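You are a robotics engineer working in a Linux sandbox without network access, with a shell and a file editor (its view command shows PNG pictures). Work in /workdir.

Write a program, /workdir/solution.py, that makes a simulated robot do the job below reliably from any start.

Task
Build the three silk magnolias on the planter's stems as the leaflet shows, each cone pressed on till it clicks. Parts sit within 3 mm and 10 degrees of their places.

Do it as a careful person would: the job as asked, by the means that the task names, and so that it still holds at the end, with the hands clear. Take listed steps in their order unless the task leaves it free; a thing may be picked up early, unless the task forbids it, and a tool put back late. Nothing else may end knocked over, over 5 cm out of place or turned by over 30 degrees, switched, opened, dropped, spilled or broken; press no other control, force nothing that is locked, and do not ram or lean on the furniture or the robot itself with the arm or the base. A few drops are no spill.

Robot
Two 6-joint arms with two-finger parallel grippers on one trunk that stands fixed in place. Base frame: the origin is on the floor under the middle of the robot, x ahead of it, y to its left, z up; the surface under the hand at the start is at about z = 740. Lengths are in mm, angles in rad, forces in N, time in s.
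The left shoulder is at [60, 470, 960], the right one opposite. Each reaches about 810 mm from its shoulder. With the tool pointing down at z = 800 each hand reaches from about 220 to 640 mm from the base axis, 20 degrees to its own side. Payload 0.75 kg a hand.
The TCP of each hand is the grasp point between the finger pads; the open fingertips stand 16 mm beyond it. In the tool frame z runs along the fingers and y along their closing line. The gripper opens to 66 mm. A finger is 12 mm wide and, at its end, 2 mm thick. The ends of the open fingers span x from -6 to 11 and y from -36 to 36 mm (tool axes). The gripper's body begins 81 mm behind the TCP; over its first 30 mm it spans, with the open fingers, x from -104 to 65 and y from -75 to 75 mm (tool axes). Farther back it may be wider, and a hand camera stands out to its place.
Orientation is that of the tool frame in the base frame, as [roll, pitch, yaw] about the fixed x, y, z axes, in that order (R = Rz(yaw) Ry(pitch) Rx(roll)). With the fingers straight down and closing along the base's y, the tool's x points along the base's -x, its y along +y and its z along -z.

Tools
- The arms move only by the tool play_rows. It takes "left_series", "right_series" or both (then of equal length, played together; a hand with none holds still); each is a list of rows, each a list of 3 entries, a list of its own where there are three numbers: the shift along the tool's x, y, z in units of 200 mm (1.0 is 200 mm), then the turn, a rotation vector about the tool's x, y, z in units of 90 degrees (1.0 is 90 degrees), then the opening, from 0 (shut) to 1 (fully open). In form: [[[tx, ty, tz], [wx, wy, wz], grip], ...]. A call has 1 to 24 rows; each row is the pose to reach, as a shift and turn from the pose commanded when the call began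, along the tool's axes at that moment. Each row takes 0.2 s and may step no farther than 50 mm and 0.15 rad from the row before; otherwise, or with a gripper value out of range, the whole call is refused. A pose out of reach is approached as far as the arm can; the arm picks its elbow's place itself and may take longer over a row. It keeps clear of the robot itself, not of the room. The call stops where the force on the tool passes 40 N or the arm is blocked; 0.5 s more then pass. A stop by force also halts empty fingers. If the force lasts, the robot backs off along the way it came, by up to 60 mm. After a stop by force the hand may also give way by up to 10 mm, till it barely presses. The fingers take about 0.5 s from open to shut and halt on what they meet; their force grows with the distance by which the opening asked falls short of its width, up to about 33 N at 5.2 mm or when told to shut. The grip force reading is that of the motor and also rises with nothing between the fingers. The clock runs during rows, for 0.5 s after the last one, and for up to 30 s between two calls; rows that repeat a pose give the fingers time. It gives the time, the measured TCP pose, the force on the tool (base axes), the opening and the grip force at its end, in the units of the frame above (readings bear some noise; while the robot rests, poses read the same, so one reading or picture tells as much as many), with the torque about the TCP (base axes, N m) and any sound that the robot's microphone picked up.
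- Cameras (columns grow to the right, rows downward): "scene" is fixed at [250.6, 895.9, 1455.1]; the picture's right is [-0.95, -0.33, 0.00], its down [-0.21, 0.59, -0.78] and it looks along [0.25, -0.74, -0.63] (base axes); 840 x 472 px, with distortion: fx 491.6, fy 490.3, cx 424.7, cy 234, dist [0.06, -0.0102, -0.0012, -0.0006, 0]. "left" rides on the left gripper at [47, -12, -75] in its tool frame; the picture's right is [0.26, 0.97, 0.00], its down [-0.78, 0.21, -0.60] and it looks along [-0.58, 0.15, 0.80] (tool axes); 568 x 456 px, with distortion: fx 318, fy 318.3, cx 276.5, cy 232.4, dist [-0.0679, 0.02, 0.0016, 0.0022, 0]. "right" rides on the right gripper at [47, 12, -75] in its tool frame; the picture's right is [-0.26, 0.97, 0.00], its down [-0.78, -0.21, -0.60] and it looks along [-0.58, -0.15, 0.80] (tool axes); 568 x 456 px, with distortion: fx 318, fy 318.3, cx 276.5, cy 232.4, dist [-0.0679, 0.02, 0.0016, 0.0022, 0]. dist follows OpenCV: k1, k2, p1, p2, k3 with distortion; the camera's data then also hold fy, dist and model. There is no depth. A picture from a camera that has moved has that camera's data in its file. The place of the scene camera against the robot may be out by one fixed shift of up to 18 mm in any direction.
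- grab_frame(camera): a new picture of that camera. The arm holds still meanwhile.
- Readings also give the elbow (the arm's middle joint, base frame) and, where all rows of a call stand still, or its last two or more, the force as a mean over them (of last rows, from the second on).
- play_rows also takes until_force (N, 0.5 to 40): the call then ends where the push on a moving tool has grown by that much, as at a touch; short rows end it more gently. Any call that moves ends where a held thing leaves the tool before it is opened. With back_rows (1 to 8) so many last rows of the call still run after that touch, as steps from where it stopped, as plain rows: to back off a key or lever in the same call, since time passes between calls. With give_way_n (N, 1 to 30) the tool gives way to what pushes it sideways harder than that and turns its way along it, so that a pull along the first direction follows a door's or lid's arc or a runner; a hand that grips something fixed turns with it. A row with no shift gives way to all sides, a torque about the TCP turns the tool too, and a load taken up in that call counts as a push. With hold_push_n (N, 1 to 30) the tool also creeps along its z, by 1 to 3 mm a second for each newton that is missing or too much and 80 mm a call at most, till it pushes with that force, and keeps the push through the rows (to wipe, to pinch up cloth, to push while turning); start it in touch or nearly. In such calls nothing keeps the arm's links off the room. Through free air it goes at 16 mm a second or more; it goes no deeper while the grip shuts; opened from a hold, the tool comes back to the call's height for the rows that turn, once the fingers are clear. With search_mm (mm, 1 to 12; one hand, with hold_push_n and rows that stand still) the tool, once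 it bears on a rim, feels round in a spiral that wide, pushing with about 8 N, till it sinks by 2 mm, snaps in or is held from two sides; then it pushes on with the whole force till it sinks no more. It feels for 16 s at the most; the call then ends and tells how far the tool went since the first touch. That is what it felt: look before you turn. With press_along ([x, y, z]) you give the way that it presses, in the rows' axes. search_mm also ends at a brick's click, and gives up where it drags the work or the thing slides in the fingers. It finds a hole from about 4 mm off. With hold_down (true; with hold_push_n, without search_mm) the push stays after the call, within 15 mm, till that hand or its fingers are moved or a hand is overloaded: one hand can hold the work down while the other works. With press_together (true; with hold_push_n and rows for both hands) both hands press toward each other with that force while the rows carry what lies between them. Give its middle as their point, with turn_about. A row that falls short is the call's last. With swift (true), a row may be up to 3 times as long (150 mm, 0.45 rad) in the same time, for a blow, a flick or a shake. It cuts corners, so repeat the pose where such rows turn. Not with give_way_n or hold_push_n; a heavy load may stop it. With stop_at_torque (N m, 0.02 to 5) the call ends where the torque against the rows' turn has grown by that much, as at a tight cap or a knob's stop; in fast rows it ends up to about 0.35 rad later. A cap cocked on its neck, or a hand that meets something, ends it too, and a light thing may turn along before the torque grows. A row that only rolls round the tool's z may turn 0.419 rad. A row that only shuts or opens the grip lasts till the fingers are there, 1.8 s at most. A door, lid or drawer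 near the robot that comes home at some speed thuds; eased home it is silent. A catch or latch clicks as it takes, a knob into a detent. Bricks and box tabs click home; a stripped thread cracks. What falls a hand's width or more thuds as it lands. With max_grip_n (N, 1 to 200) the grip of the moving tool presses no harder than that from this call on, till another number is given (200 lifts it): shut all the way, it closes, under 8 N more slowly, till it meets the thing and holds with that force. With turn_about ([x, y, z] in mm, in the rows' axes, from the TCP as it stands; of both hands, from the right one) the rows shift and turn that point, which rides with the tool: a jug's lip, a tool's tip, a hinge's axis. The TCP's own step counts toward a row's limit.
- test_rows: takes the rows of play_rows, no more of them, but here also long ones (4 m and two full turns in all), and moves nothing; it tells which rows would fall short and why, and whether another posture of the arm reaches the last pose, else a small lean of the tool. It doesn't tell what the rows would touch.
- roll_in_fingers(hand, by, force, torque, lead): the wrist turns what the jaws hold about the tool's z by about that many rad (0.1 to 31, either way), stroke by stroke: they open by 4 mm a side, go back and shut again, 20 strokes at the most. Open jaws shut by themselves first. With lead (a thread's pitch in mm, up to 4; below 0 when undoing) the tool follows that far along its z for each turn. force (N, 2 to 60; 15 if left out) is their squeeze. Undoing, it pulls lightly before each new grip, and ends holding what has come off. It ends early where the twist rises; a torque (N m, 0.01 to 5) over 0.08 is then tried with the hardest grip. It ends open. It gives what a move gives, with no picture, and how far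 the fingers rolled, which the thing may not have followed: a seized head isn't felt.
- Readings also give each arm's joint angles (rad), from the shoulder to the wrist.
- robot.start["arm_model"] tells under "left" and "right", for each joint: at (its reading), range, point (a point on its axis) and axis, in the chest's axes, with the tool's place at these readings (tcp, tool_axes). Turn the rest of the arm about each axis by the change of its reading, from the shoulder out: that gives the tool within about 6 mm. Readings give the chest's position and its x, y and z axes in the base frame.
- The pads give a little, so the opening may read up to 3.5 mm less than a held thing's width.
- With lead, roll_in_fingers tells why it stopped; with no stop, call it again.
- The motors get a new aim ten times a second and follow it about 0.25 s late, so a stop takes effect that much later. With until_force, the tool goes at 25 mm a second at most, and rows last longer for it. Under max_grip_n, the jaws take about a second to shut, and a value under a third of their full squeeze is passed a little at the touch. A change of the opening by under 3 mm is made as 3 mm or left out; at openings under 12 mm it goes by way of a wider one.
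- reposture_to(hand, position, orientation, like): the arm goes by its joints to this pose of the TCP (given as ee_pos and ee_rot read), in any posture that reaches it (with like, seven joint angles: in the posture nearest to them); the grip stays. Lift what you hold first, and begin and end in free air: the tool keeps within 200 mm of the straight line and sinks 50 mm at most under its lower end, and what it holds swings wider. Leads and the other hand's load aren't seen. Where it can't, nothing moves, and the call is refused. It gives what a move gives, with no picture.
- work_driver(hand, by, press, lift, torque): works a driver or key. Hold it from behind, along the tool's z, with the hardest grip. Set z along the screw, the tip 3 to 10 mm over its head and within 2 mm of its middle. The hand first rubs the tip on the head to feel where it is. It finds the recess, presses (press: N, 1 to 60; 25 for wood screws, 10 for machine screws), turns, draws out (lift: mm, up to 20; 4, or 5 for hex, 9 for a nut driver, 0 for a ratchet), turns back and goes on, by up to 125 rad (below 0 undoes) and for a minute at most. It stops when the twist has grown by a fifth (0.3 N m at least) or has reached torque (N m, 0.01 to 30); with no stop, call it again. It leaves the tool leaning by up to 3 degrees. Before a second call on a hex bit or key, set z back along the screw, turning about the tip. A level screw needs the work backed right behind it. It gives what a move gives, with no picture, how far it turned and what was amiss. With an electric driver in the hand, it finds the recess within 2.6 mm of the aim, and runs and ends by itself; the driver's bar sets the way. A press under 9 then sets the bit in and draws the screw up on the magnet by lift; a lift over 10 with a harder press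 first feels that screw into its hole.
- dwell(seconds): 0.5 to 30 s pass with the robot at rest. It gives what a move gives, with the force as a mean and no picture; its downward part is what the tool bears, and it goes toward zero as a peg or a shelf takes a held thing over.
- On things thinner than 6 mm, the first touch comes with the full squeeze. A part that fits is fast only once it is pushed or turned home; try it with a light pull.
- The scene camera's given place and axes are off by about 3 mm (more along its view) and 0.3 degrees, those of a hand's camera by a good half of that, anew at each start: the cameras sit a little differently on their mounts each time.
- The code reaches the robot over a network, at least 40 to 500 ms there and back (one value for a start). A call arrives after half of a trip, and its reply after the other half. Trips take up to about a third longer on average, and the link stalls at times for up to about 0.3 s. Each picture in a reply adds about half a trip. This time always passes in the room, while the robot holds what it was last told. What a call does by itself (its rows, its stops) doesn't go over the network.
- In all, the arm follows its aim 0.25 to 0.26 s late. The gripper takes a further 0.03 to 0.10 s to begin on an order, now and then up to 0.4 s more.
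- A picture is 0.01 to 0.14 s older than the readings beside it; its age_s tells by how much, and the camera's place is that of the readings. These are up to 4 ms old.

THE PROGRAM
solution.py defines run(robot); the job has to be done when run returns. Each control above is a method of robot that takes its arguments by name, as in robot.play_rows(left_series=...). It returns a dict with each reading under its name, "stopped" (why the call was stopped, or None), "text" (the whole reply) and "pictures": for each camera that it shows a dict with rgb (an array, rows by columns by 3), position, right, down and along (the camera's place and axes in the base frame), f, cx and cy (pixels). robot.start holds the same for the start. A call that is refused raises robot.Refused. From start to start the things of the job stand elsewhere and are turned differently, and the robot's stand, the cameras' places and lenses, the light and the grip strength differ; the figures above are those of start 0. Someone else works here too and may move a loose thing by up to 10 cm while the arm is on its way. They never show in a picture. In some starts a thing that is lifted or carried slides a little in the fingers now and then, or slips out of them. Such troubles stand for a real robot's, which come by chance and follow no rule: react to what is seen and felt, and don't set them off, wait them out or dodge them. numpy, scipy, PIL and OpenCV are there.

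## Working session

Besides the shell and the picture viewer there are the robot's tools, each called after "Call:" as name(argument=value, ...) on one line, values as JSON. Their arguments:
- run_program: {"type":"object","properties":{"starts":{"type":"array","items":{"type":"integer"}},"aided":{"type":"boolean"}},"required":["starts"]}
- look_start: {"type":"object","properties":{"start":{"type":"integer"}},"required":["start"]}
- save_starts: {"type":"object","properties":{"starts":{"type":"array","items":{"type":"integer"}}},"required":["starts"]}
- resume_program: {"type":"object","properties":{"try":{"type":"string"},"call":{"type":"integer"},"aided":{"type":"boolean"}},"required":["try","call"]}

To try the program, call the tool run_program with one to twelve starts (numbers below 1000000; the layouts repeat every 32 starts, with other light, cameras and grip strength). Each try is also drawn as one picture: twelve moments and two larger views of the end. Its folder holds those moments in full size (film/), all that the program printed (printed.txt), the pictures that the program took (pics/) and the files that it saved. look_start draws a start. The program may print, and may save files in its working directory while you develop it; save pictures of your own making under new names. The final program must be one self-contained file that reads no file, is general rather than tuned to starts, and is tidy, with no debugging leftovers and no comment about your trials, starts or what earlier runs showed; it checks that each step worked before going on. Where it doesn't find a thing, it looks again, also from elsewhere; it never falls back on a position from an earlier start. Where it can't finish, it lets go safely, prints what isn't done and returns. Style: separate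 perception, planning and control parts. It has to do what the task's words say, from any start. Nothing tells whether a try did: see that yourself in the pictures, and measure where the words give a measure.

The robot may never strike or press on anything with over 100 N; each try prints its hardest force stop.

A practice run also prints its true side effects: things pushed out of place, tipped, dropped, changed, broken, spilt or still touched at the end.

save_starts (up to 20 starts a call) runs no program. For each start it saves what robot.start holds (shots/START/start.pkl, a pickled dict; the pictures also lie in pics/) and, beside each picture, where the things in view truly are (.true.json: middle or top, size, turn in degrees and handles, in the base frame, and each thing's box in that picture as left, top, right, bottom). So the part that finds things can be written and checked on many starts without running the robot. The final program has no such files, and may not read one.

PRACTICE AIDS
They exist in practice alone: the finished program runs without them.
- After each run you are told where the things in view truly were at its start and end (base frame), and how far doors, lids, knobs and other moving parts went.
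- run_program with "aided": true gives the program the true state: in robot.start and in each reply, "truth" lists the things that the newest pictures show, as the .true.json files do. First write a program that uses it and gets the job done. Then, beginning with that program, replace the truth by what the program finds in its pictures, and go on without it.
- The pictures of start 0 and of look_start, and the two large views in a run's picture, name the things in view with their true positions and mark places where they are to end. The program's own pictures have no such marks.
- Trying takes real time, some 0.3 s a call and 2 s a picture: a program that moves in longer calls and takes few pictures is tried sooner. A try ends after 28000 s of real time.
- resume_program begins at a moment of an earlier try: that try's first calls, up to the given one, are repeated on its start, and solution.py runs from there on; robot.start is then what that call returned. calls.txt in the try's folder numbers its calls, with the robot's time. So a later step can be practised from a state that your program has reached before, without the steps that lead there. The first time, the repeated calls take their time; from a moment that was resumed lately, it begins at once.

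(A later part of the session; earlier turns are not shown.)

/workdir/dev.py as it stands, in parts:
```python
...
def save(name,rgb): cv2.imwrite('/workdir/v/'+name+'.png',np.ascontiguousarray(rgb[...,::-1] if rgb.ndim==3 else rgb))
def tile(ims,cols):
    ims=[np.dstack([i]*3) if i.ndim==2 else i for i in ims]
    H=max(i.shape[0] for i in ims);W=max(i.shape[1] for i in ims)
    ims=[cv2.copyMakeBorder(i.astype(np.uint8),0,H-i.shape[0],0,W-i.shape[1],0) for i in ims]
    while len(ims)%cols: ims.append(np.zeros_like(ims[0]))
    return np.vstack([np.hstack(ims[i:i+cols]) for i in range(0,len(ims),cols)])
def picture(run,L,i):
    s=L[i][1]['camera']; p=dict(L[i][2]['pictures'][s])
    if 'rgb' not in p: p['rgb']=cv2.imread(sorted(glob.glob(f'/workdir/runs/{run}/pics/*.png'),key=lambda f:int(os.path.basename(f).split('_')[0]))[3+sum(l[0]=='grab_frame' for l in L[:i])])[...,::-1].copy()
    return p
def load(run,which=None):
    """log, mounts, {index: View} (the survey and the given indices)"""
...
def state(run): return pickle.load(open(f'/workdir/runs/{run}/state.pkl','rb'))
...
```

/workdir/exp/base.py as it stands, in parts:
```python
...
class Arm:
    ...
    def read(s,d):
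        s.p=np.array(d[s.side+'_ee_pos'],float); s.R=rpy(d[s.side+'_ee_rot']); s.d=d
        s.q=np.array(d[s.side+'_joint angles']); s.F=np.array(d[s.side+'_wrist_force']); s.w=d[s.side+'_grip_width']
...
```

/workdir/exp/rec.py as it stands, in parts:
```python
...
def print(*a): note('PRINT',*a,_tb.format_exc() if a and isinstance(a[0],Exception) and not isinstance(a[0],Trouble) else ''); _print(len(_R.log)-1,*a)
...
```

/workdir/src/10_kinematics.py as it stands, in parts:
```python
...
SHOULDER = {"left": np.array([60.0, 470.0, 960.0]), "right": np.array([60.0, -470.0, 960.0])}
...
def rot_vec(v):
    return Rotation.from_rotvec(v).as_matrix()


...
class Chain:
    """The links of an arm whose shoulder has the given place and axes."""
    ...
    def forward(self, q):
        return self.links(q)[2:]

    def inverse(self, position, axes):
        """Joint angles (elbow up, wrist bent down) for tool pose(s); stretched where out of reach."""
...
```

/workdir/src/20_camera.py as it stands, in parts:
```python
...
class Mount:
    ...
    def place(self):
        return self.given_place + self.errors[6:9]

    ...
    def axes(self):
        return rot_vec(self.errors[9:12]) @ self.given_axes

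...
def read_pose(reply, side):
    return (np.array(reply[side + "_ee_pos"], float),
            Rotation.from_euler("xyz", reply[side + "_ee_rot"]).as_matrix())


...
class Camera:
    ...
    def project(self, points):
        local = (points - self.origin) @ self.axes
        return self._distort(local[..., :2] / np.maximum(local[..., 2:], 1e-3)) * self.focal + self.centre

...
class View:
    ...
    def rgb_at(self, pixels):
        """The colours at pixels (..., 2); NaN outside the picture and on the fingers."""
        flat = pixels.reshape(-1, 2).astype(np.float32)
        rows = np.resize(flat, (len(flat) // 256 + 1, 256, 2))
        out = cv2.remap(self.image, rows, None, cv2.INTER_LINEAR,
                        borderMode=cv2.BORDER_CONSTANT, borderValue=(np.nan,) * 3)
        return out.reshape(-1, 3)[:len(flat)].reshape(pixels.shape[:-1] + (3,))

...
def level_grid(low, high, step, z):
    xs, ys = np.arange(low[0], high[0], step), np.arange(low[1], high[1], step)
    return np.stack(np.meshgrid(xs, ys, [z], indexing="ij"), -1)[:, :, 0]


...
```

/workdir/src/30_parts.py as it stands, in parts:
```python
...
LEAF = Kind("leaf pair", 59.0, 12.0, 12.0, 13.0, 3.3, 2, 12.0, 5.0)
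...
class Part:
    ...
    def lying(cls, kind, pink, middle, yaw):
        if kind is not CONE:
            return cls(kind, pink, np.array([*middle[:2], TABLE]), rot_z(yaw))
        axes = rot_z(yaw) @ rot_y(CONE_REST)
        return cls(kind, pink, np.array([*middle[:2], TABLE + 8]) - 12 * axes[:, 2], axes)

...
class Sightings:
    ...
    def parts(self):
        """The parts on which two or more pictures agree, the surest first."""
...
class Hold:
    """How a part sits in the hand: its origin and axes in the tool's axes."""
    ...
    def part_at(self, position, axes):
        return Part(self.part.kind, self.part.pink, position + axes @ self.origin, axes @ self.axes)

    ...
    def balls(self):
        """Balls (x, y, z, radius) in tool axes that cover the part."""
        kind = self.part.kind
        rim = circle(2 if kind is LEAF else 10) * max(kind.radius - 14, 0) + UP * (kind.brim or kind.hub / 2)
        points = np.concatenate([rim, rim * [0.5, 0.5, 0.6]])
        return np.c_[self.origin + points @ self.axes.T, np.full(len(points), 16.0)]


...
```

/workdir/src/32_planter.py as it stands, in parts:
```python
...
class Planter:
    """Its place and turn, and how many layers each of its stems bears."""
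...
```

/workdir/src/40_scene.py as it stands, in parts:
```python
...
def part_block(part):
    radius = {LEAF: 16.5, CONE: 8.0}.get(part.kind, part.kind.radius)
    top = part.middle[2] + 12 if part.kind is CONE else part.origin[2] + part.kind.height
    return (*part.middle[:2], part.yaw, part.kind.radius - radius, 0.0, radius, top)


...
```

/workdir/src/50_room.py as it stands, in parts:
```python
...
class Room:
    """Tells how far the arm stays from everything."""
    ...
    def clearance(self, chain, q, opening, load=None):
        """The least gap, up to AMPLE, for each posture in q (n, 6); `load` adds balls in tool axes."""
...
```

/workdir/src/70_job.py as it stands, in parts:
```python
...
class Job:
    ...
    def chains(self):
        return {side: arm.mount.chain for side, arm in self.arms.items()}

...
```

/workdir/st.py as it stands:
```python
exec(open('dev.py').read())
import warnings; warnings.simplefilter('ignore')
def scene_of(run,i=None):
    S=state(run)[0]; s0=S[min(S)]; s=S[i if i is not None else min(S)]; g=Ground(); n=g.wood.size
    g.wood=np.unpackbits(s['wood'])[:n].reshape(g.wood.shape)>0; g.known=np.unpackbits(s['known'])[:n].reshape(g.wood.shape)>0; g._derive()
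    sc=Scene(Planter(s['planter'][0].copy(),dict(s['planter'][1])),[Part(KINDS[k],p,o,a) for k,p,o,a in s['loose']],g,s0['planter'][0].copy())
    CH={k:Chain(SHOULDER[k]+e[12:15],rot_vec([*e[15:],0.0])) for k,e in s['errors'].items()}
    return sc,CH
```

Call:
run_program(starts=[64,65,66,67,68,69,70,71])

```text
start 64: the program ran to its end; ended at 1130 s after 596 calls; force stops 0; side effects: none; picture: runs/023_start64/film.png
truly, at the start (base frame, mm): stem planter middle [612.0, 124.0, 847.0], turned 97.0 degrees; leaf pair middle [519.0, 245.0, 746.0], turned 89.0 degrees; wide petal ring middle [421.0, 451.0, 751.0], turned -94.0 degrees; narrow petal ring middle [391.0, -268.0, 756.0], turned -82.0 degrees; stamen ring middle [437.0, 129.0, 745.0], turned -171.0 degrees; leaf pair middle [590.0, -90.0, 746.0], turned -35.0 degrees; wide petal ring middle [368.0, 283.0, 751.0], turned 62.0 degrees; narrow petal ring middle [495.0, -246.0, 756.0], turned -7.0 degrees; stamen ring middle [398.0, 0.0, 745.0], turned -30.0 degrees; leaf pair middle [714.0, -249.0, 746.0], turned -125.0 degrees; wide petal ring middle [588.0, 425.0, 751.0], turned -160.0 degrees; narrow petal ring middle [399.0, -100.0, 756.0], turned -52.0 degrees; stamen ring middle [508.0, 130.0, 745.0], turned -80.0 degrees; flower cone middle [394.0, -186.0, 748.0], turned 179.0 degrees; flower cone middle [394.0, 140.0, 748.0], turned -50.0 degrees; flower cone middle [302.0, -269.0, 748.0], turned 89.0 degrees
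truly, at the end (base frame, mm): stem planter middle [611.0, 191.0, 847.0], turned 76.0 degrees; leaf pair middle [642.0, 311.0, 861.0], turned 76.0 degrees; wide petal ring middle [643.0, 312.0, 878.0], turned 14.0 degrees; narrow petal ring middle [581.0, 71.0, 895.0], turned 15.0 degrees; stamen ring middle [580.0, 71.0, 896.0], turned -171.0 degrees; leaf pair middle [580.0, 71.0, 861.0], turned 75.0 degrees; wide petal ring middle [610.0, 189.0, 923.0], turned -107.0 degrees; narrow petal ring middle [611.0, 192.0, 940.0], turned 73.0 degrees; stamen ring middle [642.0, 311.0, 896.0], turned -5.0 degrees; leaf pair middle [611.0, 191.0, 906.0], turned 75.0 degrees; wide petal ring middle [579.0, 69.0, 878.0], turned -108.0 degrees; narrow petal ring middle [643.0, 310.0, 895.0], turned -46.0 degrees; stamen ring middle [610.0, 191.0, 941.0], turned -117.0 degrees; flower cone middle [611.0, 191.0, 959.0], turned 98.0 degrees; flower cone middle [641.0, 311.0, 914.0], turned 128.0 degrees; flower cone middle [580.0, 71.0, 914.0], turned -125.0 degrees
143 the left arm fell short of a pose

start 65: the program ran to its end; ended at 887 s after 537 calls; force stops 0; side effects: none; picture: runs/023_start65/film.png
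truly, at the start (base frame, mm): stem planter middle [547.0, 29.0, 847.0], turned -120.0 degrees; leaf pair middle [559.0, 224.0, 746.0], turned -5.0 degrees; wide petal ring middle [333.0, 315.0, 751.0], turned -77.0 degrees; narrow petal ring middle [449.0, -382.0, 756.0], turned -101.0 degrees; stamen ring middle [325.0, 68.0, 745.0], turned -176.0 degrees; leaf pair middle [541.0, -196.0, 746.0], turned 43.0 degrees; wide petal ring middle [337.0, 181.0, 751.0], turned 2.0 degrees; narrow petal ring middle [563.0, -438.0, 756.0], turned -66.0 degrees; stamen ring middle [321.0, -50.0, 745.0], turned -170.0 degrees; leaf pair middle [599.0, -322.0, 746.0], turned -35.0 degrees; wide petal ring middle [510.0, 339.0, 751.0], turned -89.0 degrees; narrow petal ring middle [320.0, -226.0, 756.0], turned 48.0 degrees; stamen ring middle [441.0, 234.0, 745.0], turned 51.0 degrees; flower cone middle [414.0, -273.0, 748.0], turned -46.0 degrees; flower cone middle [380.0, -123.0, 748.0], turned 64.0 degrees; flower cone middle [376.0, 41.0, 748.0], turned -155.0 degrees
truly, at the end (base frame, mm): stem planter middle [547.0, 29.0, 847.0], turned -120.0 degrees; leaf pair middle [610.0, 136.0, 861.0], turned 59.0 degrees; wide petal ring middle [610.0, 137.0, 878.0], turned 60.0 degrees; narrow petal ring middle [485.0, -77.0, 895.0], turned 119.0 degrees; stamen ring middle [548.0, 29.0, 941.0], turned -76.0 degrees; leaf pair middle [486.0, -79.0, 861.0], turned 60.0 degrees; wide petal ring middle [546.0, 28.0, 923.0], turned -180.0 degrees; narrow petal ring middle [549.0, 29.0, 940.0], turned 0.0 degrees; stamen ring middle [486.0, -78.0, 896.0], turned -91.0 degrees; leaf pair middle [548.0, 29.0, 906.0], turned 61.0 degrees; wide petal ring middle [487.0,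 -79.0, 878.0], turned -2.0 degrees; narrow petal ring middle [609.0, 137.0, 895.0], turned 118.0 degrees; stamen ring middle [609.0, 136.0, 896.0], turned 170.0 degrees; flower cone middle [485.0, -79.0, 914.0], turned 166.0 degrees; flower cone middle [547.0, 29.0, 959.0], turned -176.0 degrees; flower cone middle [609.0, 136.0, 914.0], turned 110.0 degrees

start 66: the program ran to its end; ended at 1101 s after 544 calls; force stops 0; side effects: none; picture: runs/023_start66/film.png
truly, at the start (base frame, mm): stem planter middle [519.0, -53.0, 847.0], turned -94.0 degrees; leaf pair middle [654.0, 103.0, 746.0], turned -66.0 degrees; wide petal ring middle [344.0, 343.0, 751.0], turned -84.0 degrees; narrow petal ring middle [336.0, -279.0, 756.0], turned -61.0 degrees; stamen ring middle [416.0, -102.0, 745.0], turned -79.0 degrees; leaf pair middle [498.0, -279.0, 746.0], turned 6.0 degrees; wide petal ring middle [358.0, 182.0, 751.0], turned -57.0 degrees; narrow petal ring middle [484.0, -410.0, 756.0], turned -114.0 degrees; stamen ring middle [289.0, -75.0, 745.0], turned 174.0 degrees; leaf pair middle [647.0, -254.0, 746.0], turned 103.0 degrees; wide petal ring middle [537.0, 202.0, 751.0], turned -172.0 degrees; narrow petal ring middle [316.0, -165.0, 756.0], turned 78.0 degrees; stamen ring middle [355.0, 78.0, 745.0], turned -78.0 degrees; flower cone middle [628.0, -36.0, 748.0], turned -147.0 degrees; flower cone middle [360.0, 12.0, 748.0], turned -30.0 degrees; flower cone middle [409.0, -47.0, 748.0], turned -73.0 degrees
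truly, at the end (base frame, mm): stem planter middle [481.0, -13.0, 847.0], turned -113.0 degrees; leaf pair middle [530.0, 101.0, 861.0], turned 66.0 degrees; wide petal ring middle [531.0, 103.0, 878.0], turned 66.0 degrees; narrow petal ring middle [433.0, -127.0, 895.0], turned -170.0 degrees; stamen ring middle [434.0, -127.0, 896.0], turned -64.0 degrees; leaf pair middle [434.0, -127.0, 861.0], turned -111.0 degrees; wide petal ring middle [481.0, -11.0, 923.0], turned 129.0 degrees; narrow petal ring middle [481.0, -12.0, 940.0], turned 127.0 degrees; stamen ring middle [482.0, -12.0, 941.0], turned 9.0 degrees; leaf pair middle [482.0, -12.0, 906.0], turned 69.0 degrees; wide petal ring middle [433.0, -128.0, 878.0], turned -110.0 degrees; narrow petal ring middle [531.0, 102.0, 895.0], turned 69.0 degrees; stamen ring middle [530.0, 101.0, 896.0], turned -177.0 degrees; flower cone middle [433.0, -127.0, 914.0], turned -72.0 degrees; flower cone middle [530.0, 101.0, 914.0], turned 105.0 degrees; flower cone middle [481.0, -13.0, 959.0], turned -141.0 degrees

start 67: the program ran to its end; ended at 1336 s after 697 calls; force stops 0; side effects: none; picture: runs/023_start67/film.png
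truly, at the start (base frame, mm): stem planter middle [605.0, -79.0, 847.0], turned -106.0 degrees; leaf pair middle [571.0, 152.0, 746.0], turned -49.0 degrees; wide petal ring middle [458.0, 295.0, 751.0], turned 90.0 degrees; narrow petal ring middle [340.0, -261.0, 756.0], turned -84.0 degrees; stamen ring middle [396.0, -149.0, 745.0], turned -54.0 degrees; leaf pair middle [620.0, -292.0, 746.0], turned -168.0 degrees; wide petal ring middle [414.0, 160.0, 751.0], turned -76.0 degrees; narrow petal ring middle [551.0, -431.0, 756.0], turned 55.0 degrees; stamen ring middle [329.0, -85.0, 745.0], turned -88.0 degrees; leaf pair middle [760.0, -372.0, 746.0], turned 38.0 degrees; wide petal ring middle [597.0, 280.0, 751.0], turned 6.0 degrees; narrow petal ring middle [471.0, -307.0, 756.0], turned -19.0 degrees; stamen ring middle [396.0, 30.0, 745.0], turned 140.0 degrees; flower cone middle [449.0, -201.0, 748.0], turned -166.0 degrees; flower cone middle [424.0, -83.0, 748.0], turned -118.0 degrees; flower cone middle [489.0, -28.0, 748.0], turned 103.0 degrees
truly, at the end (base frame, mm): stem planter middle [579.0, -66.0, 847.0], turned -93.0 degrees; leaf pair middle [587.0, 58.0, 861.0], turned -92.0 degrees; wide petal ring middle [586.0, 57.0, 878.0], turned -92.0 degrees; narrow petal ring middle [572.0, -188.0, 895.0], turned 87.0 degrees; stamen ring middle [579.0, -65.0, 941.0], turned 13.0 degrees; leaf pair middle [572.0, -189.0, 861.0], turned -92.0 degrees; wide petal ring middle [581.0, -66.0, 923.0], turned -32.0 degrees; narrow petal ring middle [578.0, -65.0, 940.0], turned 147.0 degrees; stamen ring middle [587.0, 58.0, 896.0], turned -45.0 degrees; leaf pair middle [579.0, -65.0, 906.0], turned 89.0 degrees; wide petal ring middle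 [574.0, -190.0, 878.0], turned -32.0 degrees; narrow petal ring middle [586.0, 58.0, 895.0], turned -154.0 degrees; stamen ring middle [573.0, -189.0, 896.0], turned 119.0 degrees; flower cone middle [572.0, -189.0, 914.0], turned -98.0 degrees; flower cone middle [586.0, 58.0, 914.0], turned 85.0 degrees; flower cone middle [579.0, -66.0, 959.0], turned 169.0 degrees
165 the wide petal ring isn't where it was
507 the cone or its neighbours lie otherwise than planned
511 the cone or its neighbours lie otherwise than planned
631 the cone won't go onto the pin
654 the cone or its neighbours lie otherwise than planned
669 the cone sits too far askew in the fingers

start 68: the program ran to its end; ended at 833 s after 495 calls; force stops 0; side effects: none; picture: runs/023_start68/film.png
truly, at the start (base frame, mm): stem planter middle [570.0, 82.0, 847.0], turned -79.0 degrees; leaf pair middle [526.0, 294.0, 746.0], turned -42.0 degrees; wide petal ring middle [361.0, 400.0, 751.0], turned 167.0 degrees; narrow petal ring middle [364.0, -255.0, 756.0], turned 15.0 degrees; stamen ring middle [443.0, 147.0, 745.0], turned 88.0 degrees; leaf pair middle [413.0, 18.0, 746.0], turned -11.0 degrees; wide petal ring middle [342.0, 228.0, 751.0], turned -155.0 degrees; narrow petal ring middle [518.0, -274.0, 756.0], turned 158.0 degrees; stamen ring middle [470.0, -114.0, 745.0], turned -174.0 degrees; leaf pair middle [677.0, -180.0, 746.0], turned -103.0 degrees; wide petal ring middle [563.0, 433.0, 751.0], turned -86.0 degrees; narrow petal ring middle [317.0, -144.0, 756.0], turned -75.0 degrees; stamen ring middle [537.0, -95.0, 745.0], turned -160.0 degrees; flower cone middle [306.0, -20.0, 748.0], turned -97.0 degrees; flower cone middle [296.0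, 49.0, 748.0], turned 84.0 degrees; flower cone middle [464.0, -197.0, 748.0], turned -28.0 degrees
truly, at the end (base frame, mm): stem planter middle [570.0, 82.0, 847.0], turned -79.0 degrees; leaf pair middle [570.0, 81.0, 906.0], turned -79.0 degrees; wide petal ring middle [546.0, 201.0, 878.0], turned -82.0 degrees; narrow petal ring middle [594.0, -40.0, 895.0], turned 161.0 degrees; stamen ring middle [546.0, 203.0, 896.0], turned -10.0 degrees; leaf pair middle [546.0, 203.0, 861.0], turned -54.0 degrees; wide petal ring middle [571.0, 83.0, 923.0], turned 42.0 degrees; narrow petal ring middle [570.0, 80.0, 940.0], turned -138.0 degrees; stamen ring middle [595.0, -40.0, 896.0], turned 137.0 degrees; leaf pair middle [595.0, -40.0, 861.0], turned -80.0 degrees; wide petal ring middle [594.0, -39.0, 878.0], turned 159.0 degrees; narrow petal ring middle [547.0, 202.0, 895.0], turned -79.0 degrees; stamen ring middle [571.0, 81.0, 941.0], turned 121.0 degrees; flower cone middle [570.0, 82.0, 959.0], turned -146.0 degrees; flower cone middle [546.0, 203.0, 914.0], turned 74.0 degrees; flower cone middle [595.0, -40.0, 914.0], turned -117.0 degrees
97 the leaf pair sits too far askew in the fingers
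286 the pink narrow petal ring isn't where it was

start 69: the program ran to its end; ended at 1009 s after 594 calls; force stops 0; side effects: none; picture: runs/023_start69/film.png
truly, at the start (base frame, mm): stem planter middle [520.0, 71.0, 847.0], turned -1.0 degrees; leaf pair middle [634.0, 276.0, 746.0], turned -113.0 degrees; wide petal ring middle [315.0, 433.0, 751.0], turned -146.0 degrees; narrow petal ring middle [319.0, -288.0, 756.0], turned -147.0 degrees; stamen ring middle [567.0, 178.0, 745.0], turned 83.0 degrees; leaf pair middle [597.0, -226.0, 746.0], turned 83.0 degrees; wide petal ring middle [350.0, 275.0, 751.0], turned -88.0 degrees; narrow petal ring middle [478.0, -217.0, 756.0], turned -95.0 degrees; stamen ring middle [545.0, 282.0, 745.0], turned 4.0 degrees; leaf pair middle [489.0, -311.0, 746.0], turned 161.0 degrees; wide petal ring middle [490.0, 424.0, 751.0], turned -101.0 degrees; narrow petal ring middle [354.0, -173.0, 756.0], turned -169.0 degrees; stamen ring middle [471.0, -18.0, 745.0], turned -51.0 degrees; flower cone middle [530.0, -10.0, 748.0], turned 156.0 degrees; flower cone middle [318.0, -79.0, 748.0], turned 107.0 degrees; flower cone middle [483.0, 189.0, 748.0], turned -39.0 degrees
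truly, at the end (base frame, mm): stem planter middle [486.0, 81.0, 847.0], turned 14.0 degrees; leaf pair middle [606.0, 110.0, 861.0], turned -167.0 degrees; wide petal ring middle [367.0, 51.0, 878.0], turned 13.0 degrees; narrow petal ring middle [605.0, 110.0, 895.0], turned -167.0 degrees; stamen ring middle [606.0, 110.0, 896.0], turned 80.0 degrees; leaf pair middle [486.0, 81.0, 906.0], turned -167.0 degrees; wide petal ring middle [487.0, 83.0, 923.0], turned 69.0 degrees; narrow petal ring middle [485.0, 79.0, 940.0], turned -107.0 degrees; stamen ring middle [366.0, 51.0, 896.0], turned 68.0 degrees; leaf pair middle [365.0, 51.0, 861.0], turned 13.0 degrees; wide petal ring middle [608.0, 111.0, 878.0], turned 13.0 degrees; narrow petal ring middle [367.0, 52.0, 895.0], turned 14.0 degrees; stamen ring middle [486.0, 81.0, 941.0], turned -96.0 degrees; flower cone middle [486.0, 81.0, 959.0], turned -139.0 degrees; flower cone middle [365.0, 51.0, 914.0], turned -154.0 degrees; flower cone middle [606.0, 111.0, 914.0], turned 126.0 degrees

start 70: the program ran to its end; ended at 1159 s after 671 calls; force stops 0; side effects: none; picture: runs/023_start70/film.png
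truly, at the start (base frame, mm): stem planter middle [523.0, 117.0, 847.0], turned 91.0 degrees; leaf pair middle [629.0, 257.0, 746.0], turned 119.0 degrees; wide petal ring middle [388.0, 446.0, 751.0], turned 89.0 degrees; narrow petal ring middle [378.0, -180.0, 756.0], turned 22.0 degrees; stamen ring middle [446.0, -12.0, 745.0], turned -35.0 degrees; leaf pair middle [521.0, -124.0, 746.0], turned 100.0 degrees; wide petal ring middle [362.0, 296.0, 751.0], turned -9.0 degrees; narrow petal ring middle [726.0, -260.0, 756.0], turned -74.0 degrees; stamen ring middle [306.0, -10.0, 745.0], turned -28.0 degrees; leaf pair middle [626.0, -208.0, 746.0], turned -84.0 degrees; wide petal ring middle [546.0, 433.0, 751.0], turned -8.0 degrees; narrow petal ring middle [407.0, 159.0, 756.0], turned -156.0 degrees; stamen ring middle [430.0, 37.0, 745.0], turned 98.0 degrees; flower cone middle [385.0, -17.0, 748.0], turned 117.0 degrees; flower cone middle [619.0, 52.0, 748.0], turned -30.0 degrees; flower cone middle [447.0, -285.0, 748.0], turned -41.0 degrees
truly, at the end (base frame, mm): stem planter middle [449.0, 89.0, 847.0], turned 107.0 degrees; leaf pair middle [412.0, 207.0, 861.0], turned 105.0 degrees; wide petal ring middle [411.0, 206.0, 878.0], turned -133.0 degrees; narrow petal ring middle [485.0, -31.0, 895.0], turned -74.0 degrees; stamen ring middle [485.0, -30.0, 896.0], turned 79.0 degrees; leaf pair middle [485.0, -29.0, 861.0], turned 106.0 degrees; wide petal ring middle [450.0, 90.0, 923.0], turned 48.0 degrees; narrow petal ring middle [450.0, 89.0, 940.0], turned -13.0 degrees; stamen ring middle [449.0, 89.0, 941.0], turned -9.0 degrees; leaf pair middle [448.0, 89.0, 906.0], turned -111.0 degrees; wide petal ring middle [484.0, -31.0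, 878.0], turned -135.0 degrees; narrow petal ring middle [414.0, 207.0, 895.0], turned -13.0 degrees; stamen ring middle [413.0, 207.0, 896.0], turned 79.0 degrees; flower cone middle [412.0, 207.0, 914.0], turned 25.0 degrees; flower cone middle [449.0, 89.0, 959.0], turned -129.0 degrees; flower cone middle [485.0, -30.0, 914.0], turned -81.0 degrees
191 the leaf pair isn't where it was
297 The leaf pair stays turned by -38 degrees.
446 the pink narrow petal ring sits too far askew in the fingers

start 71: the program ran to its end; ended at 793 s after 485 calls; force stops 0; side effects: none; picture: runs/023_start71/film.png
truly, at the start (base frame, mm): stem planter middle [518.0, 29.0, 847.0], turned -156.0 degrees; leaf pair middle [587.0, 243.0, 746.0], turned 121.0 degrees; wide petal ring middle [324.0, 452.0, 751.0], turned 6.0 degrees; narrow petal ring middle [461.0, -341.0, 756.0], turned 170.0 degrees; stamen ring middle [303.0, 201.0, 745.0], turned 156.0 degrees; leaf pair middle [605.0, -150.0, 746.0], turned 8.0 degrees; wide petal ring middle [381.0, 307.0, 751.0], turned -67.0 degrees; narrow petal ring middle [336.0, -129.0, 756.0], turned 163.0 degrees; stamen ring middle [276.0, 8.0, 745.0], turned 25.0 degrees; leaf pair middle [673.0, -242.0, 746.0], turned -26.0 degrees; wide petal ring middle [680.0, 433.0, 751.0], turned 33.0 degrees; narrow petal ring middle [305.0, 94.0, 756.0], turned -113.0 degrees; stamen ring middle [379.0, -241.0, 745.0], turned -173.0 degrees; flower cone middle [471.0, -162.0, 748.0], turned -144.0 degrees; flower cone middle [464.0, -249.0, 748.0], turned -106.0 degrees; flower cone middle [466.0, -99.0, 748.0], turned -175.0 degrees
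truly, at the end (base frame, mm): stem planter middle [518.0, 29.0, 847.0], turned -156.0 degrees; leaf pair middle [632.0, 79.0, 861.0], turned 24.0 degrees; wide petal ring middle [404.0, -20.0, 878.0], turned 146.0 degrees; narrow petal ring middle [407.0, -20.0, 895.0], turned 23.0 degrees; stamen ring middle [632.0, 79.0, 896.0], turned -27.0 degrees; leaf pair middle [405.0, -21.0, 861.0], turned 26.0 degrees; wide petal ring middle [518.0, 31.0, 923.0], turned 83.0 degrees; narrow petal ring middle [518.0, 30.0, 940.0], turned 83.0 degrees; stamen ring middle [518.0, 29.0, 941.0], turned 109.0 degrees; leaf pair middle [518.0, 30.0, 906.0], turned 22.0 degrees; wide petal ring middle [633.0, 80.0, 878.0], turned 24.0 degrees; narrow petal ring middle [633.0, 79.0, 895.0], turned -36.0 degrees; stamen ring middle [406.0, -21.0, 896.0], turned 5.0 degrees; flower cone middle [632.0, 79.0, 914.0], turned 90.0 degrees; flower cone middle [405.0, -21.0, 914.0], turned 163.0 degrees; flower cone middle [518.0, 29.0, 959.0], turned -141.0 degrees
441 the cone or its neighbours lie otherwise than planned
```

```bash
cd /workdir; cut -c1-150 o3.txt; sed -n 1,75p runs/023_start68/notes.txt | sed 's/array//g' | cut -c1-130
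```

```text
21 OK 22 moved 66 1 SHIFT[r1 -24,28,-12 e1.34 sw0] SHIFT[l-1 -30,11,12 e1.61 sw0] cL> lR1 lL1 lL> lL2 wL0 wL1 wL1 nR0 nL1 nR> nL1 sR0 sL1 sL1 cR5 cR> 
23 OK 19 moved 28 -0 SHIFT[l-1 -13,25,-0 e1.44 sw0] lL1 lR2 lR> lL2 wL0 wL> wR2 wL2 nL1 nR1 nR> nL2 sL1 sR1 sL2 cR3 cL3 cR5 26s
25 OK 22 moved 0 0 sR> sL> cL> cR> lL1 lR1 lR2 wL0 wL> wR1 wL1 nR1 nR1 nR1 sL1 sR1 sL1 cR3 cR> cR3 cL> cL3 26s
27 OK 20 moved 0 0 cL> lL1 lR2 lR> lL1 wL0 wL1 wL1 nL1 nR1 nR> nL1 sL1 sR2 sL4 cL3 cL> cL3 cL> cL3 104s
29 OK 19 moved 0 0 lL1 lR1 lR3 wL0 wL> wL> wR1 wL3 nR0 nL2 nR1 sL1 sR1 sR1 cR4 cR> cL3 cL> cL3 82s
31 OK 21 moved 0 0 cR> lL1 lR1 lR> lL2 wL0 wL> wR1 wL1 nR1 nR> nL1 nR> nL2 sR1 sL1 sL3 cR3 cL3 cR> cR3 32s
26 OK 23 moved 31 -24 SHIFT[l1 10,28,-7 e1.63 sw0] SHIFT[l-1 -39,-15,-16 e1.18 sw0] cL> cR> lL1 lR3 lR> lL1 wL0 wL3 wL0 nL1 nR1 nR> nL1 sL1 sR2 sL1 cL
28 OK 22 moved 23 -9 SHIFT[r1 -22,-1,-9 e1.44 sw0] sL> cR> cL> lR1 lL1 lR5 wL0 wL2 wL1 nR0 nL3 nR> nL1 sL1 sR1 sL1 cR7 cL> cL3 cR> cR2 61s
30 OK 22 moved 26 -3 SHIFT[r-1 -5,-25,-3 e1.36 sw0] lR1 lL1 lR> lR2 wL0 wL> wR1 wL> wR2 nR0 nL2 nR2 sL1 sR1 sL> sR2 cR3 cR> cL3 cL> cL2 38s
42 60 calibrated 78 0.09
42 60 planter 18 [570.93  84.1    1.77] 1455 0.87 []
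42 60 MOVE leaf pair [413.  20.] left [345.  25.] -> 1 0.7
44 76   refind (([-0.3, -0.3]), '0') 
48 82   grip 12.4 [413.4  19.4 751.1]
50 84   hold (([ 0.7,  0.4, -0.6]), '-0.3') w 12.4 
53 94   hold (([ 0., -0.,  0.]), '0.0') w 12.4 
56 97   pin [-0.8  0.2]
60 102   sink [ 0.5 -0.3 -3.2] elbow 1.10
61 103   sink [ -0.5   0.  -10. ] elbow 1.10
61 103   entered [ -0.5   0.  -10. ] pinerr [-0.22  0.12  0.  ]
62 106   lower [ 0.4 -0.1  0.9]
66 111   turn 1 1 
67 116 MOVE leaf pair [ 678. -177.] right [285.  35.] -> -1 2.9
69 120   refind (([-0. , -0.3]), '0') 
73 126   grip 12.4 [ 677.6 -177.3  751.9]
75 128   hold (([ 0.6, -0. , -0.5]), '-0.0') w 12.4 
77 134   hold (([0., 0., 0.]), '0.0') w 12.4 
79 136   pin [-0.4 -1. ]
80 137   sink [-0.3 -0.5 -6.7] elbow 0.70
80 137   entered [-0.3 -0.5 -6.7] pinerr [-0.66 -0.63  0.  ]
81 140   lower [ 1.3  0.5 -0.2]
85 145   turn 1 -1 
86 151 MOVE leaf pair [526. 297.] left [355.  35.] -> 0 6.3
88 155   refind (([-0.2, -0.1]), '0') 
92 160   grip 12.9 [525.3 296.7 751.9]
94 162   hold (([ 0.4,  0.3, -0.2]), '0.1') w 12.9 
97 170   hold (([ 0., -0.,  0.]), '0.0') w 12.8 
97 170 PRINT the leaf pair sits too far askew in the fingers 
103 188   lower [-0.  -3.4  1. ]
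106 192 MOVE leaf pair [410.  62.] left [20. 30.] -> 0 1.0
108 195   refind (([-0.3,  0.4]), '3') 
114 203   grip 12.2 [409.8  62.6 749.8]
116 205   hold (([ 0.5,  0.4, -0.4]), '-0.1') w 12.2 
119 215   hold (([ 0., -0.,  0.]), '0.0') w 12.2 
124 220   pin [-0.2  0.2]
127 224   sink [-0.6  0.2 -9.8] elbow 0.82
127 224   entered [-0.6  0.2 -9.8] pinerr [-0.04 -0.    0.  ]
128 227   lower [ 0.2 -0.7  0.7]
132 231   turn 1 -1 
132 231 MOVE wide petal ring [362. 401.] left [180.  25.] -> 1 0.5
134 237   refind (([-0.6,  0.5]), '0') 
137 242   grip 13.0 [362.3 402.  751.2]
139 244   hold (([-0.3,  0.3, -0. ]), '0.2') w 13.0 
141 248   hold (([0., 0., 0.]), '0.0') w 13.0 
144 251   pin [-0.2 -0.6]
148 256   sink [-0.3  0.2 -5.4] elbow 1.22
148 256   entered [-0.3  0.2 -5.4] pinerr [-0.54 -0.39  0.  ]
149 259   lower [0.1 0.1 0.2]
153 263   turn 1 -3 
153 263 MOVE wide petal ring [562. 437.] left [205. -10.] -> [410.  35.] 6.4
155 269   refind (([-0.3,  0.3]), '0') 
162 277   grip 12.9 [562.2 438.9 752.3]
164 279   hold (([0.1, 0.5, 0.1]), '-1.2') w 12.9 
168 290   lower [ 1.1 -1.   0.5]
172 300 MOVE wide petal ring [411.  34.] right [160.  35.] -> -1 2.0
174 304   refind (([-0.2, -1.6]), '1') 
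178 310   grip 12.9 [410.5  32.8 751.8]
180 312   hold (([-0.,  0., -0.]), '-0.3') w 12.9 
183 322   hold (([ 0.,  0., -0.]), '0.0') w 12.9 
185 324   pin [0.4 0.2]
191 331   sink [-0.6 -0.3 -7.3] elbow 0.67
191 331   entered [-0.6 -0.3 -7.3] pinerr [-0.54 -0.44  0.  ]
192 334   lower [ 0.3 -0.2 -0.1]
196 338   turn 1 -2 
197 344 MOVE pink wide petal ring [344. 231.] left [80. 30.] -> 0 0.8
199 347   refind (([0.5, 0. ]), '0') 
204 354   grip 12.8 [344.4 231.1 751.3]
206 356   hold (([1.9, 0.3, 0.2]), '0.3') w 12.8 
209 364   hold (([0., 0., 0.]), '0.0') w 12.8 
211 366   pin [-0.4 -0.2]
214 369   sink [-0.1 -0.1 -5. ] elbow 0.83
214 369   entered [-0.1 -0.1 -5. ] pinerr [-0.6   0.15  0.  ]
215 372   lower [0.1 0.4 0.7]
219 376   turn 1 1 
```

```bash
cd /workdir && awk '$1>=185 && $1<=300' runs/023_start70/notes.txt | sed 's/array//g' | cut -c1-150
```

```text
186 403   lower [2.7 0.2 0.5]
189 407 MOVE leaf pair [629. 256.] left [20. 25.] -> 1 0.6
191 413   refind None 
191 413 PRINT the leaf pair isn't where it was 
194 422 look left [ 605.  290. 1073.] missing [('leaf pair', False, 1)]
196 426 look left [ 532.  321. 1076.] missing [('leaf pair', False, 1)]
197 431 MOVE leaf pair [ 522. -125.] right [140.  25.] -> -1 0.6
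199 435   refind (([0.5, 0.1]), '-1') 
205 443   grip 13.0 [ 522.6 -125.5  750.4]
207 445   hold (([ 0.2,  0.2, -0.9]), '0.0') w 13.0 
209 449   hold (([ 0., -0., -0.]), '0.0') w 13.0 
211 451   pin [-1.  -0.2]
217 457   sink [ -0.4  -0.6 -10.8] elbow 1.04
217 457   entered [ -0.4  -0.6 -10.8] pinerr [-0.1  -0.03  0.  ]
218 460   lower [0.  0.8 0.9]
222 464   turn 1 -1 
223 470 MOVE leaf pair [655. 315.] left [60. 25.] -> 1 0.7
225 473   refind (([-0.1,  0.2]), '0') 
230 480   grip 12.4 [654.  315.6 750.6]
232 482   hold (([-0.3,  0.1, -1.1]), '1.1') w 12.4 
234 486   hold (([0., 0., 0.]), '0.0') w 12.4 
241 493   pin [-0.2 -0.2]
243 495   sink [-1.   1.  -2.3] elbow 1.92
244 497   sink [-0.6  0.1 -5.2] elbow 1.91
244 497   entered [-0.6  0.1 -5.2] pinerr [-0.55  0.27  0.  ]
245 500   lower [ 1.1 -0.4 -0.1]
249 504   turn 1 7 
254 512   grip 12.7 [412.5 206.8 865.6]
256 515   lower [-0.3 -0.4 -0.6]
260 519   turn 1 0 
261 524 MOVE leaf pair [ 626. -209.] right [140.  35.] -> 0 2.6
263 527   refind (([ 0.6, -0.4]), '-1') 
266 532   grip 13.0 [ 627.6 -208.4  752.2]
268 534   hold (([ 1.1,  0.2, -0.4]), '0.1') w 13.0 
271 542   hold (([ 0.,  0., -0.]), '0.0') w 13.0 
278 549   pin [1.8 0.6]
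285 555   pin None
287 558   sink [-1.   0.3 -9.5] elbow 0.65
287 558   entered [-1.   0.3 -9.5] pinerr [1.   0.06 0.  ]
288 561   lower [2.  1.4 0.9]
292 565   turn 1 -38 
293 565   turn 1 -38 
294 565   turn 1 -38 
295 565   turn 1 -38 
296 565   turn 1 -38 
297 565   turn 1 -38 
297 565 PRINT The leaf pair stays turned by -38 degrees. 
299 574 MOVE wide petal ring [387. 443.] left [135.  25.] -> 1 0.5
```

```bash
cd /workdir && export OMP_NUM_THREADS=1 OPENBLAS_NUM_THREADS=1 && cat > t_leaf.py <<'EOF'
# leaf crops (top-down rectified) of a stem over a run's pictures
exec(open('dev.py').read())
run,stem,lo,hi=sys.argv[1],int(sys.argv[2]),int(sys.argv[3]),int(sys.argv[4])
L,M,V=load(run,range(lo,hi)); S=state(run)[0]
ims=[]
for i,v in V.items():
    if not lo<=i<hi: continue
    s=S[max(k for k in S if k<=i)]; pl=Planter(s['planter'][0]); leaf=pl.place(stem,LEAF)
    g=level_grid((-80,-80),(80,80),1.0,5.0)@pl.axes.T+leaf.origin
    if ((leaf.origin-v.camera.origin)@v.camera.axes)[2]<20: continue
    im=v.rgb_at(v.camera.project(g))
    if np.isfinite(im[...,0]).mean()<0.3: continue
    im=np.nan_to_num(im).clip(0,255).astype(np.uint8).copy(); cv2.line(im,(80,0),(80,159),(255,0,0),1); cv2.putText(im,str(i),(2,14),0,0.5,(255,255,0),1); ims.append(im)
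save('a',tile(ims,7))
EOF
python3 t_leaf.py 023_start68 1 60 300
```

```text
(no output)
```

View /workdir/v/a.png

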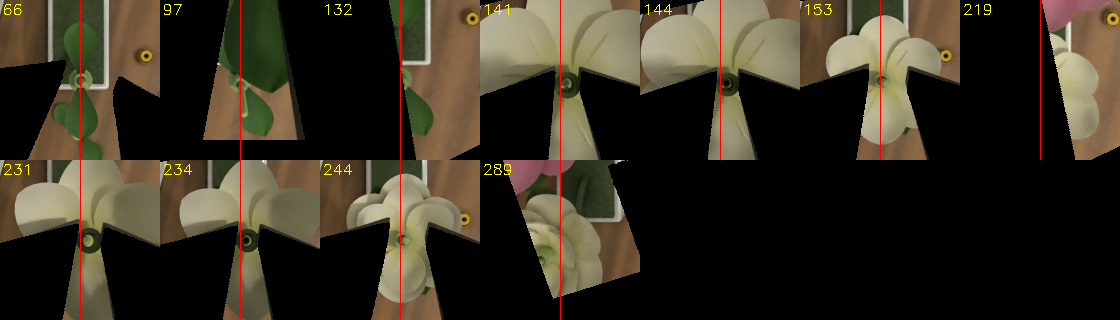

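```bash
cd /workdir && export OMP_NUM_THREADS=1 OPENBLAS_NUM_THREADS=1 && cat > t_path.py <<'EOF'
# least gap between the hand and one stem's flower along the calls i..j (joint-linear between readings)
from st import *
np.set_printoptions(precision=1,suppress=True,linewidth=200)
run,side,stem,i0,i1=sys.argv[1],sys.argv[2],int(sys.argv[3]),int(sys.argv[4]),int(sys.argv[5])
S,H=state(run); L=pickle.load(open(f'runs/{run}/log.pkl','rb'))
k=max(k for k in S if k<=i0); scene,chains=scene_of(run,k); err=S[k]['errors'][side]; pl=scene.planter
nom=Chain(SHOULDER[side]); room=Room(scene); room.blocks=np.array([part_block(p) for p in pl.parts(stem)]); room.ground.height[:]=0
leaf=pl.place(stem,LEAF)
for i in range(i0,i1+1):
    n,kw,d=L[i]
    if n=='grab_frame' or side+'_series' not in kw: continue
    q=nom.inverse(*read_pose(d,side))+err[:6]; p,ax=chains[side].forward(q); w=d[side+'_grip_width']
    tips=[(leaf.origin+leaf.axes@[s*52,0,5]-p)@ax for s in (1,-1)]
    print(i,len(kw[side+'_series']),p,'w',w,'gap %.1f'%room.clearance(chains[side],q[None],w)[0],'leaf tips in tool',*tips,d[side+'_wrist_force'])
EOF
python3 t_path.py 023_start68 left 1 86 104
```

```text
87 15 [521.1 301.  815.6] w 49.9 gap 19.5 leaf tips in tool [ 60.1  20.  -12.1] [132.6  74.4  38.9] [-1.3, 0.5, 2.8]
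89 6 [523.4 300.9 776.5] w 21.0 gap 12.9 leaf tips in tool [ 81.5  21.2 -44.6] [153.9  75.7   6.4] [-5.7, 2.4, 5.9]
90 6 [523.5 300.6 762.7] w 21.0 gap 11.9 leaf tips in tool [ 89.2  21.  -56.3] [161.7  75.5  -5.3] [-6.4, 2.5, 5.3]
91 2 [522.5 301.4 760.7] w 21.0 gap 12.5 leaf tips in tool [ 91.5  18.1 -57.8] [166.1  70.2  -7.2] [-4.5, 1.0, 4.1]
92 1 [521.5 300.9 760.2] w 12.9 gap 12.2 leaf tips in tool [ 91.8  17.1 -58.5] [166.8  68.5  -8.1] [-7.2, 1.7, 4.5]
93 7 [521.9 300.6 816.7] w 12.9 gap 22.8 leaf tips in tool [ 59.5  17.9 -12. ] [134.5  69.2  38.6] [1.4, -0.7, -7.9]
95 24 [578.2 101.9 993.2] w 12.8 gap 30.0 leaf tips in tool [-206.5   22.8   17. ] [-121.8   15.4   76.9] [-19.7, 10.0, -4.7]
96 6 [571.8  90.  991.6] w 12.8 gap 30.0 leaf tips in tool [-213.7   21.1   13.8] [-128.2    9.6   71.9] [-10.2, 5.4, -2.6]
98 24 [500.4 112.5 984.8] w 12.8 gap 30.0 leaf tips in tool [-83.2 158.   75.2] [-63.5  62.8 111.9] [16.0, -11.2, 1.6]
99 24 [406.8  65.4 832.1] w 12.8 gap 30.0 leaf tips in tool [  78.  -217.7   20.8] [ 115.6 -124.6   47.8] [0.5, -2.2, 2.5]
100 3 [405.2  66.7 816.1] w 12.8 gap 30.0 leaf tips in tool [  88.1 -217.1    8.2] [ 126.1 -124.1   35. ] [-0.6, -0.2, 2.3]
101 6 [405.7  64.4 772.6] w 12.8 gap 30.0 leaf tips in tool [ 112.2 -219.1  -29.2] [ 150.2 -126.3   -1.7] [-3.0, 5.9, 4.8]
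102 5 [403.1  64.6 761.1] w 12.4 gap 30.0 leaf tips in tool [ 119.3 -220.2  -38.1] [ 158.1 -127.8  -10.4] [-1.3, 1.6, 6.7]
103 3 [404.3  63.6 760.9] w 12.4 gap 30.0 leaf tips in tool [ 118.7 -220.9  -37.7] [ 157.3 -128.2  -10.3] [-6.6, 9.0, 11.0]
104 1 [404.6  63.5 761. ] w 12.4 gap 30.0 leaf tips in tool [ 118.9 -220.6  -37.6] [ 157.2 -127.9  -10.2] [-2.5, 2.6, -1.9]
```

```bash
cd /workdir && export OMP_NUM_THREADS=1 OPENBLAS_NUM_THREADS=1 && python3 - <<'EOF'
exec(open('dev.py').read())
run='023_start68'
L=pickle.load(open(f'runs/{run}/log.pkl','rb'))
ims=[picture(run,L,i)['rgb'] for i in (88,94,97)]
save('a',tile([cv2.resize(i,None,fx=.75,fy=.75) for i in ims],3))
EOF
```

```text
(no output)
```

View /workdir/v/a.png

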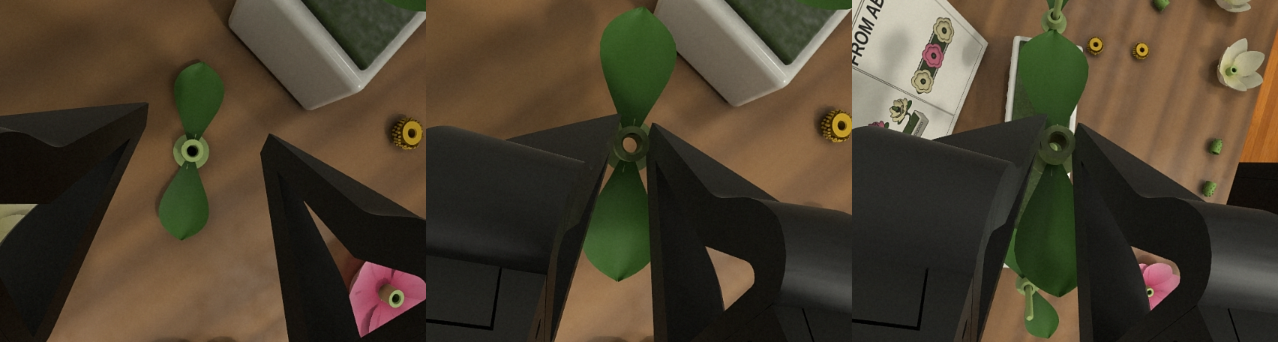

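```bash
cd /workdir && export OMP_NUM_THREADS=1 OPENBLAS_NUM_THREADS=1 && cat > t_p2.py <<'EOF'
from st import *
np.set_printoptions(precision=1,suppress=True,linewidth=200)
run,side,stem='023_start68','left',1
S,H=state(run); L=pickle.load(open(f'runs/{run}/log.pkl','rb'))
scene,chains=scene_of(run,86); err=S[86]['errors'][side]; pl=scene.planter; ch=chains[side]
nom=Chain(SHOULDER[side]); room=Room(scene); room.blocks=np.array([part_block(p) for p in pl.parts(stem)]); room.ground.height[:]=0
leaf=pl.place(stem,LEAF); k,p,o,a=H[94]; hold=Hold(Part.lying(LEAF,False,(0,0),0),o,a)
p0,a0=read_pose(L[93][2],side)
rows=L[95][1][side+'_series']
for r in [[[0,0,0],[0,0,0],0]]+rows[:12]:
    q=nom.inverse(p0+a0@np.array(r[0])*200,a0@rot_vec(np.array(r[1])*np.pi/2))+err[:6]; p,ax=ch.forward(q); h=hold.part_at(p,ax)
    print(p,'hand %.1f load %.1f'%(room.clearance(ch,q[None],13)[0],room.clearance(ch,q[None],13,hold.balls())[0]),'held tips in leaf frame',*[(h.origin+h.axes@[s*59,0,5]-leaf.origin)@leaf.axes for s in (1,-1)])
EOF
python3 t_p2.py
```

```text
[521.9 300.6 816.7] hand 22.7 load -3.6 held tips in leaf frame [ 45.6 -33.4 -53.1] [140.7  36.5 -53.7]
[523.6 298.4 834.5] hand 20.1 load -3.9 held tips in leaf frame [ 42.8 -34.3 -34.8] [138.3  35.  -36.4]
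[524.4 297.2 861. ] hand 18.7 load -4.2 held tips in leaf frame [ 41.3 -34.6  -8. ] [137.   34.3 -10.1]
[523.8 298.5 886.7] hand 22.2 load -2.7 held tips in leaf frame [ 42.8 -34.5  17.4] [138.4  34.8  15.9]
[522.9 300.4 902. ] hand 30.0 load 8.1 held tips in leaf frame [ 45.3 -34.3  32.3] [140.4  35.5  31.5]
[528.3 291.4 895. ] hand 20.6 load -1.2 held tips in leaf frame [ 34.5 -36.2  24.4] [131.2  31.4  25.2]
[544.  270.1 905.4] hand 21.5 load 7.1 held tips in leaf frame [  8.3 -44.4  35.7] [108.5  17.9  34.9]
[557.3 249.1 915.6] hand 30.0 load 15.1 held tips in leaf frame [-16.9 -50.1  46.5] [86.6  6.6 44.5]
[567.9 229.3 925.1] hand 30.0 load 24.5 held tips in leaf frame [-40.1 -53.3  56.6] [66.2 -2.2 53.6]
[575.1 213.  932.8] hand 30.0 load 30.0 held tips in leaf frame [-58.7 -54.5  64.7] [49.7 -8.1 61. ]
[580.1 199.2 939.2] hand 30.0 load 30.0 held tips in leaf frame [-74.2 -54.3  71.3] [ 35.9 -12.1  67.2]
[583.6 187.2 944.7] hand 30.0 load 30.0 held tips in leaf frame [-87.4 -53.2  77. ] [ 24.1 -14.8  72.7]
[586.  176.6 949.6] hand 30.0 load 30.0 held tips in leaf frame [-98.9 -51.5  81.9] [ 13.7 -16.5  77.4]
```

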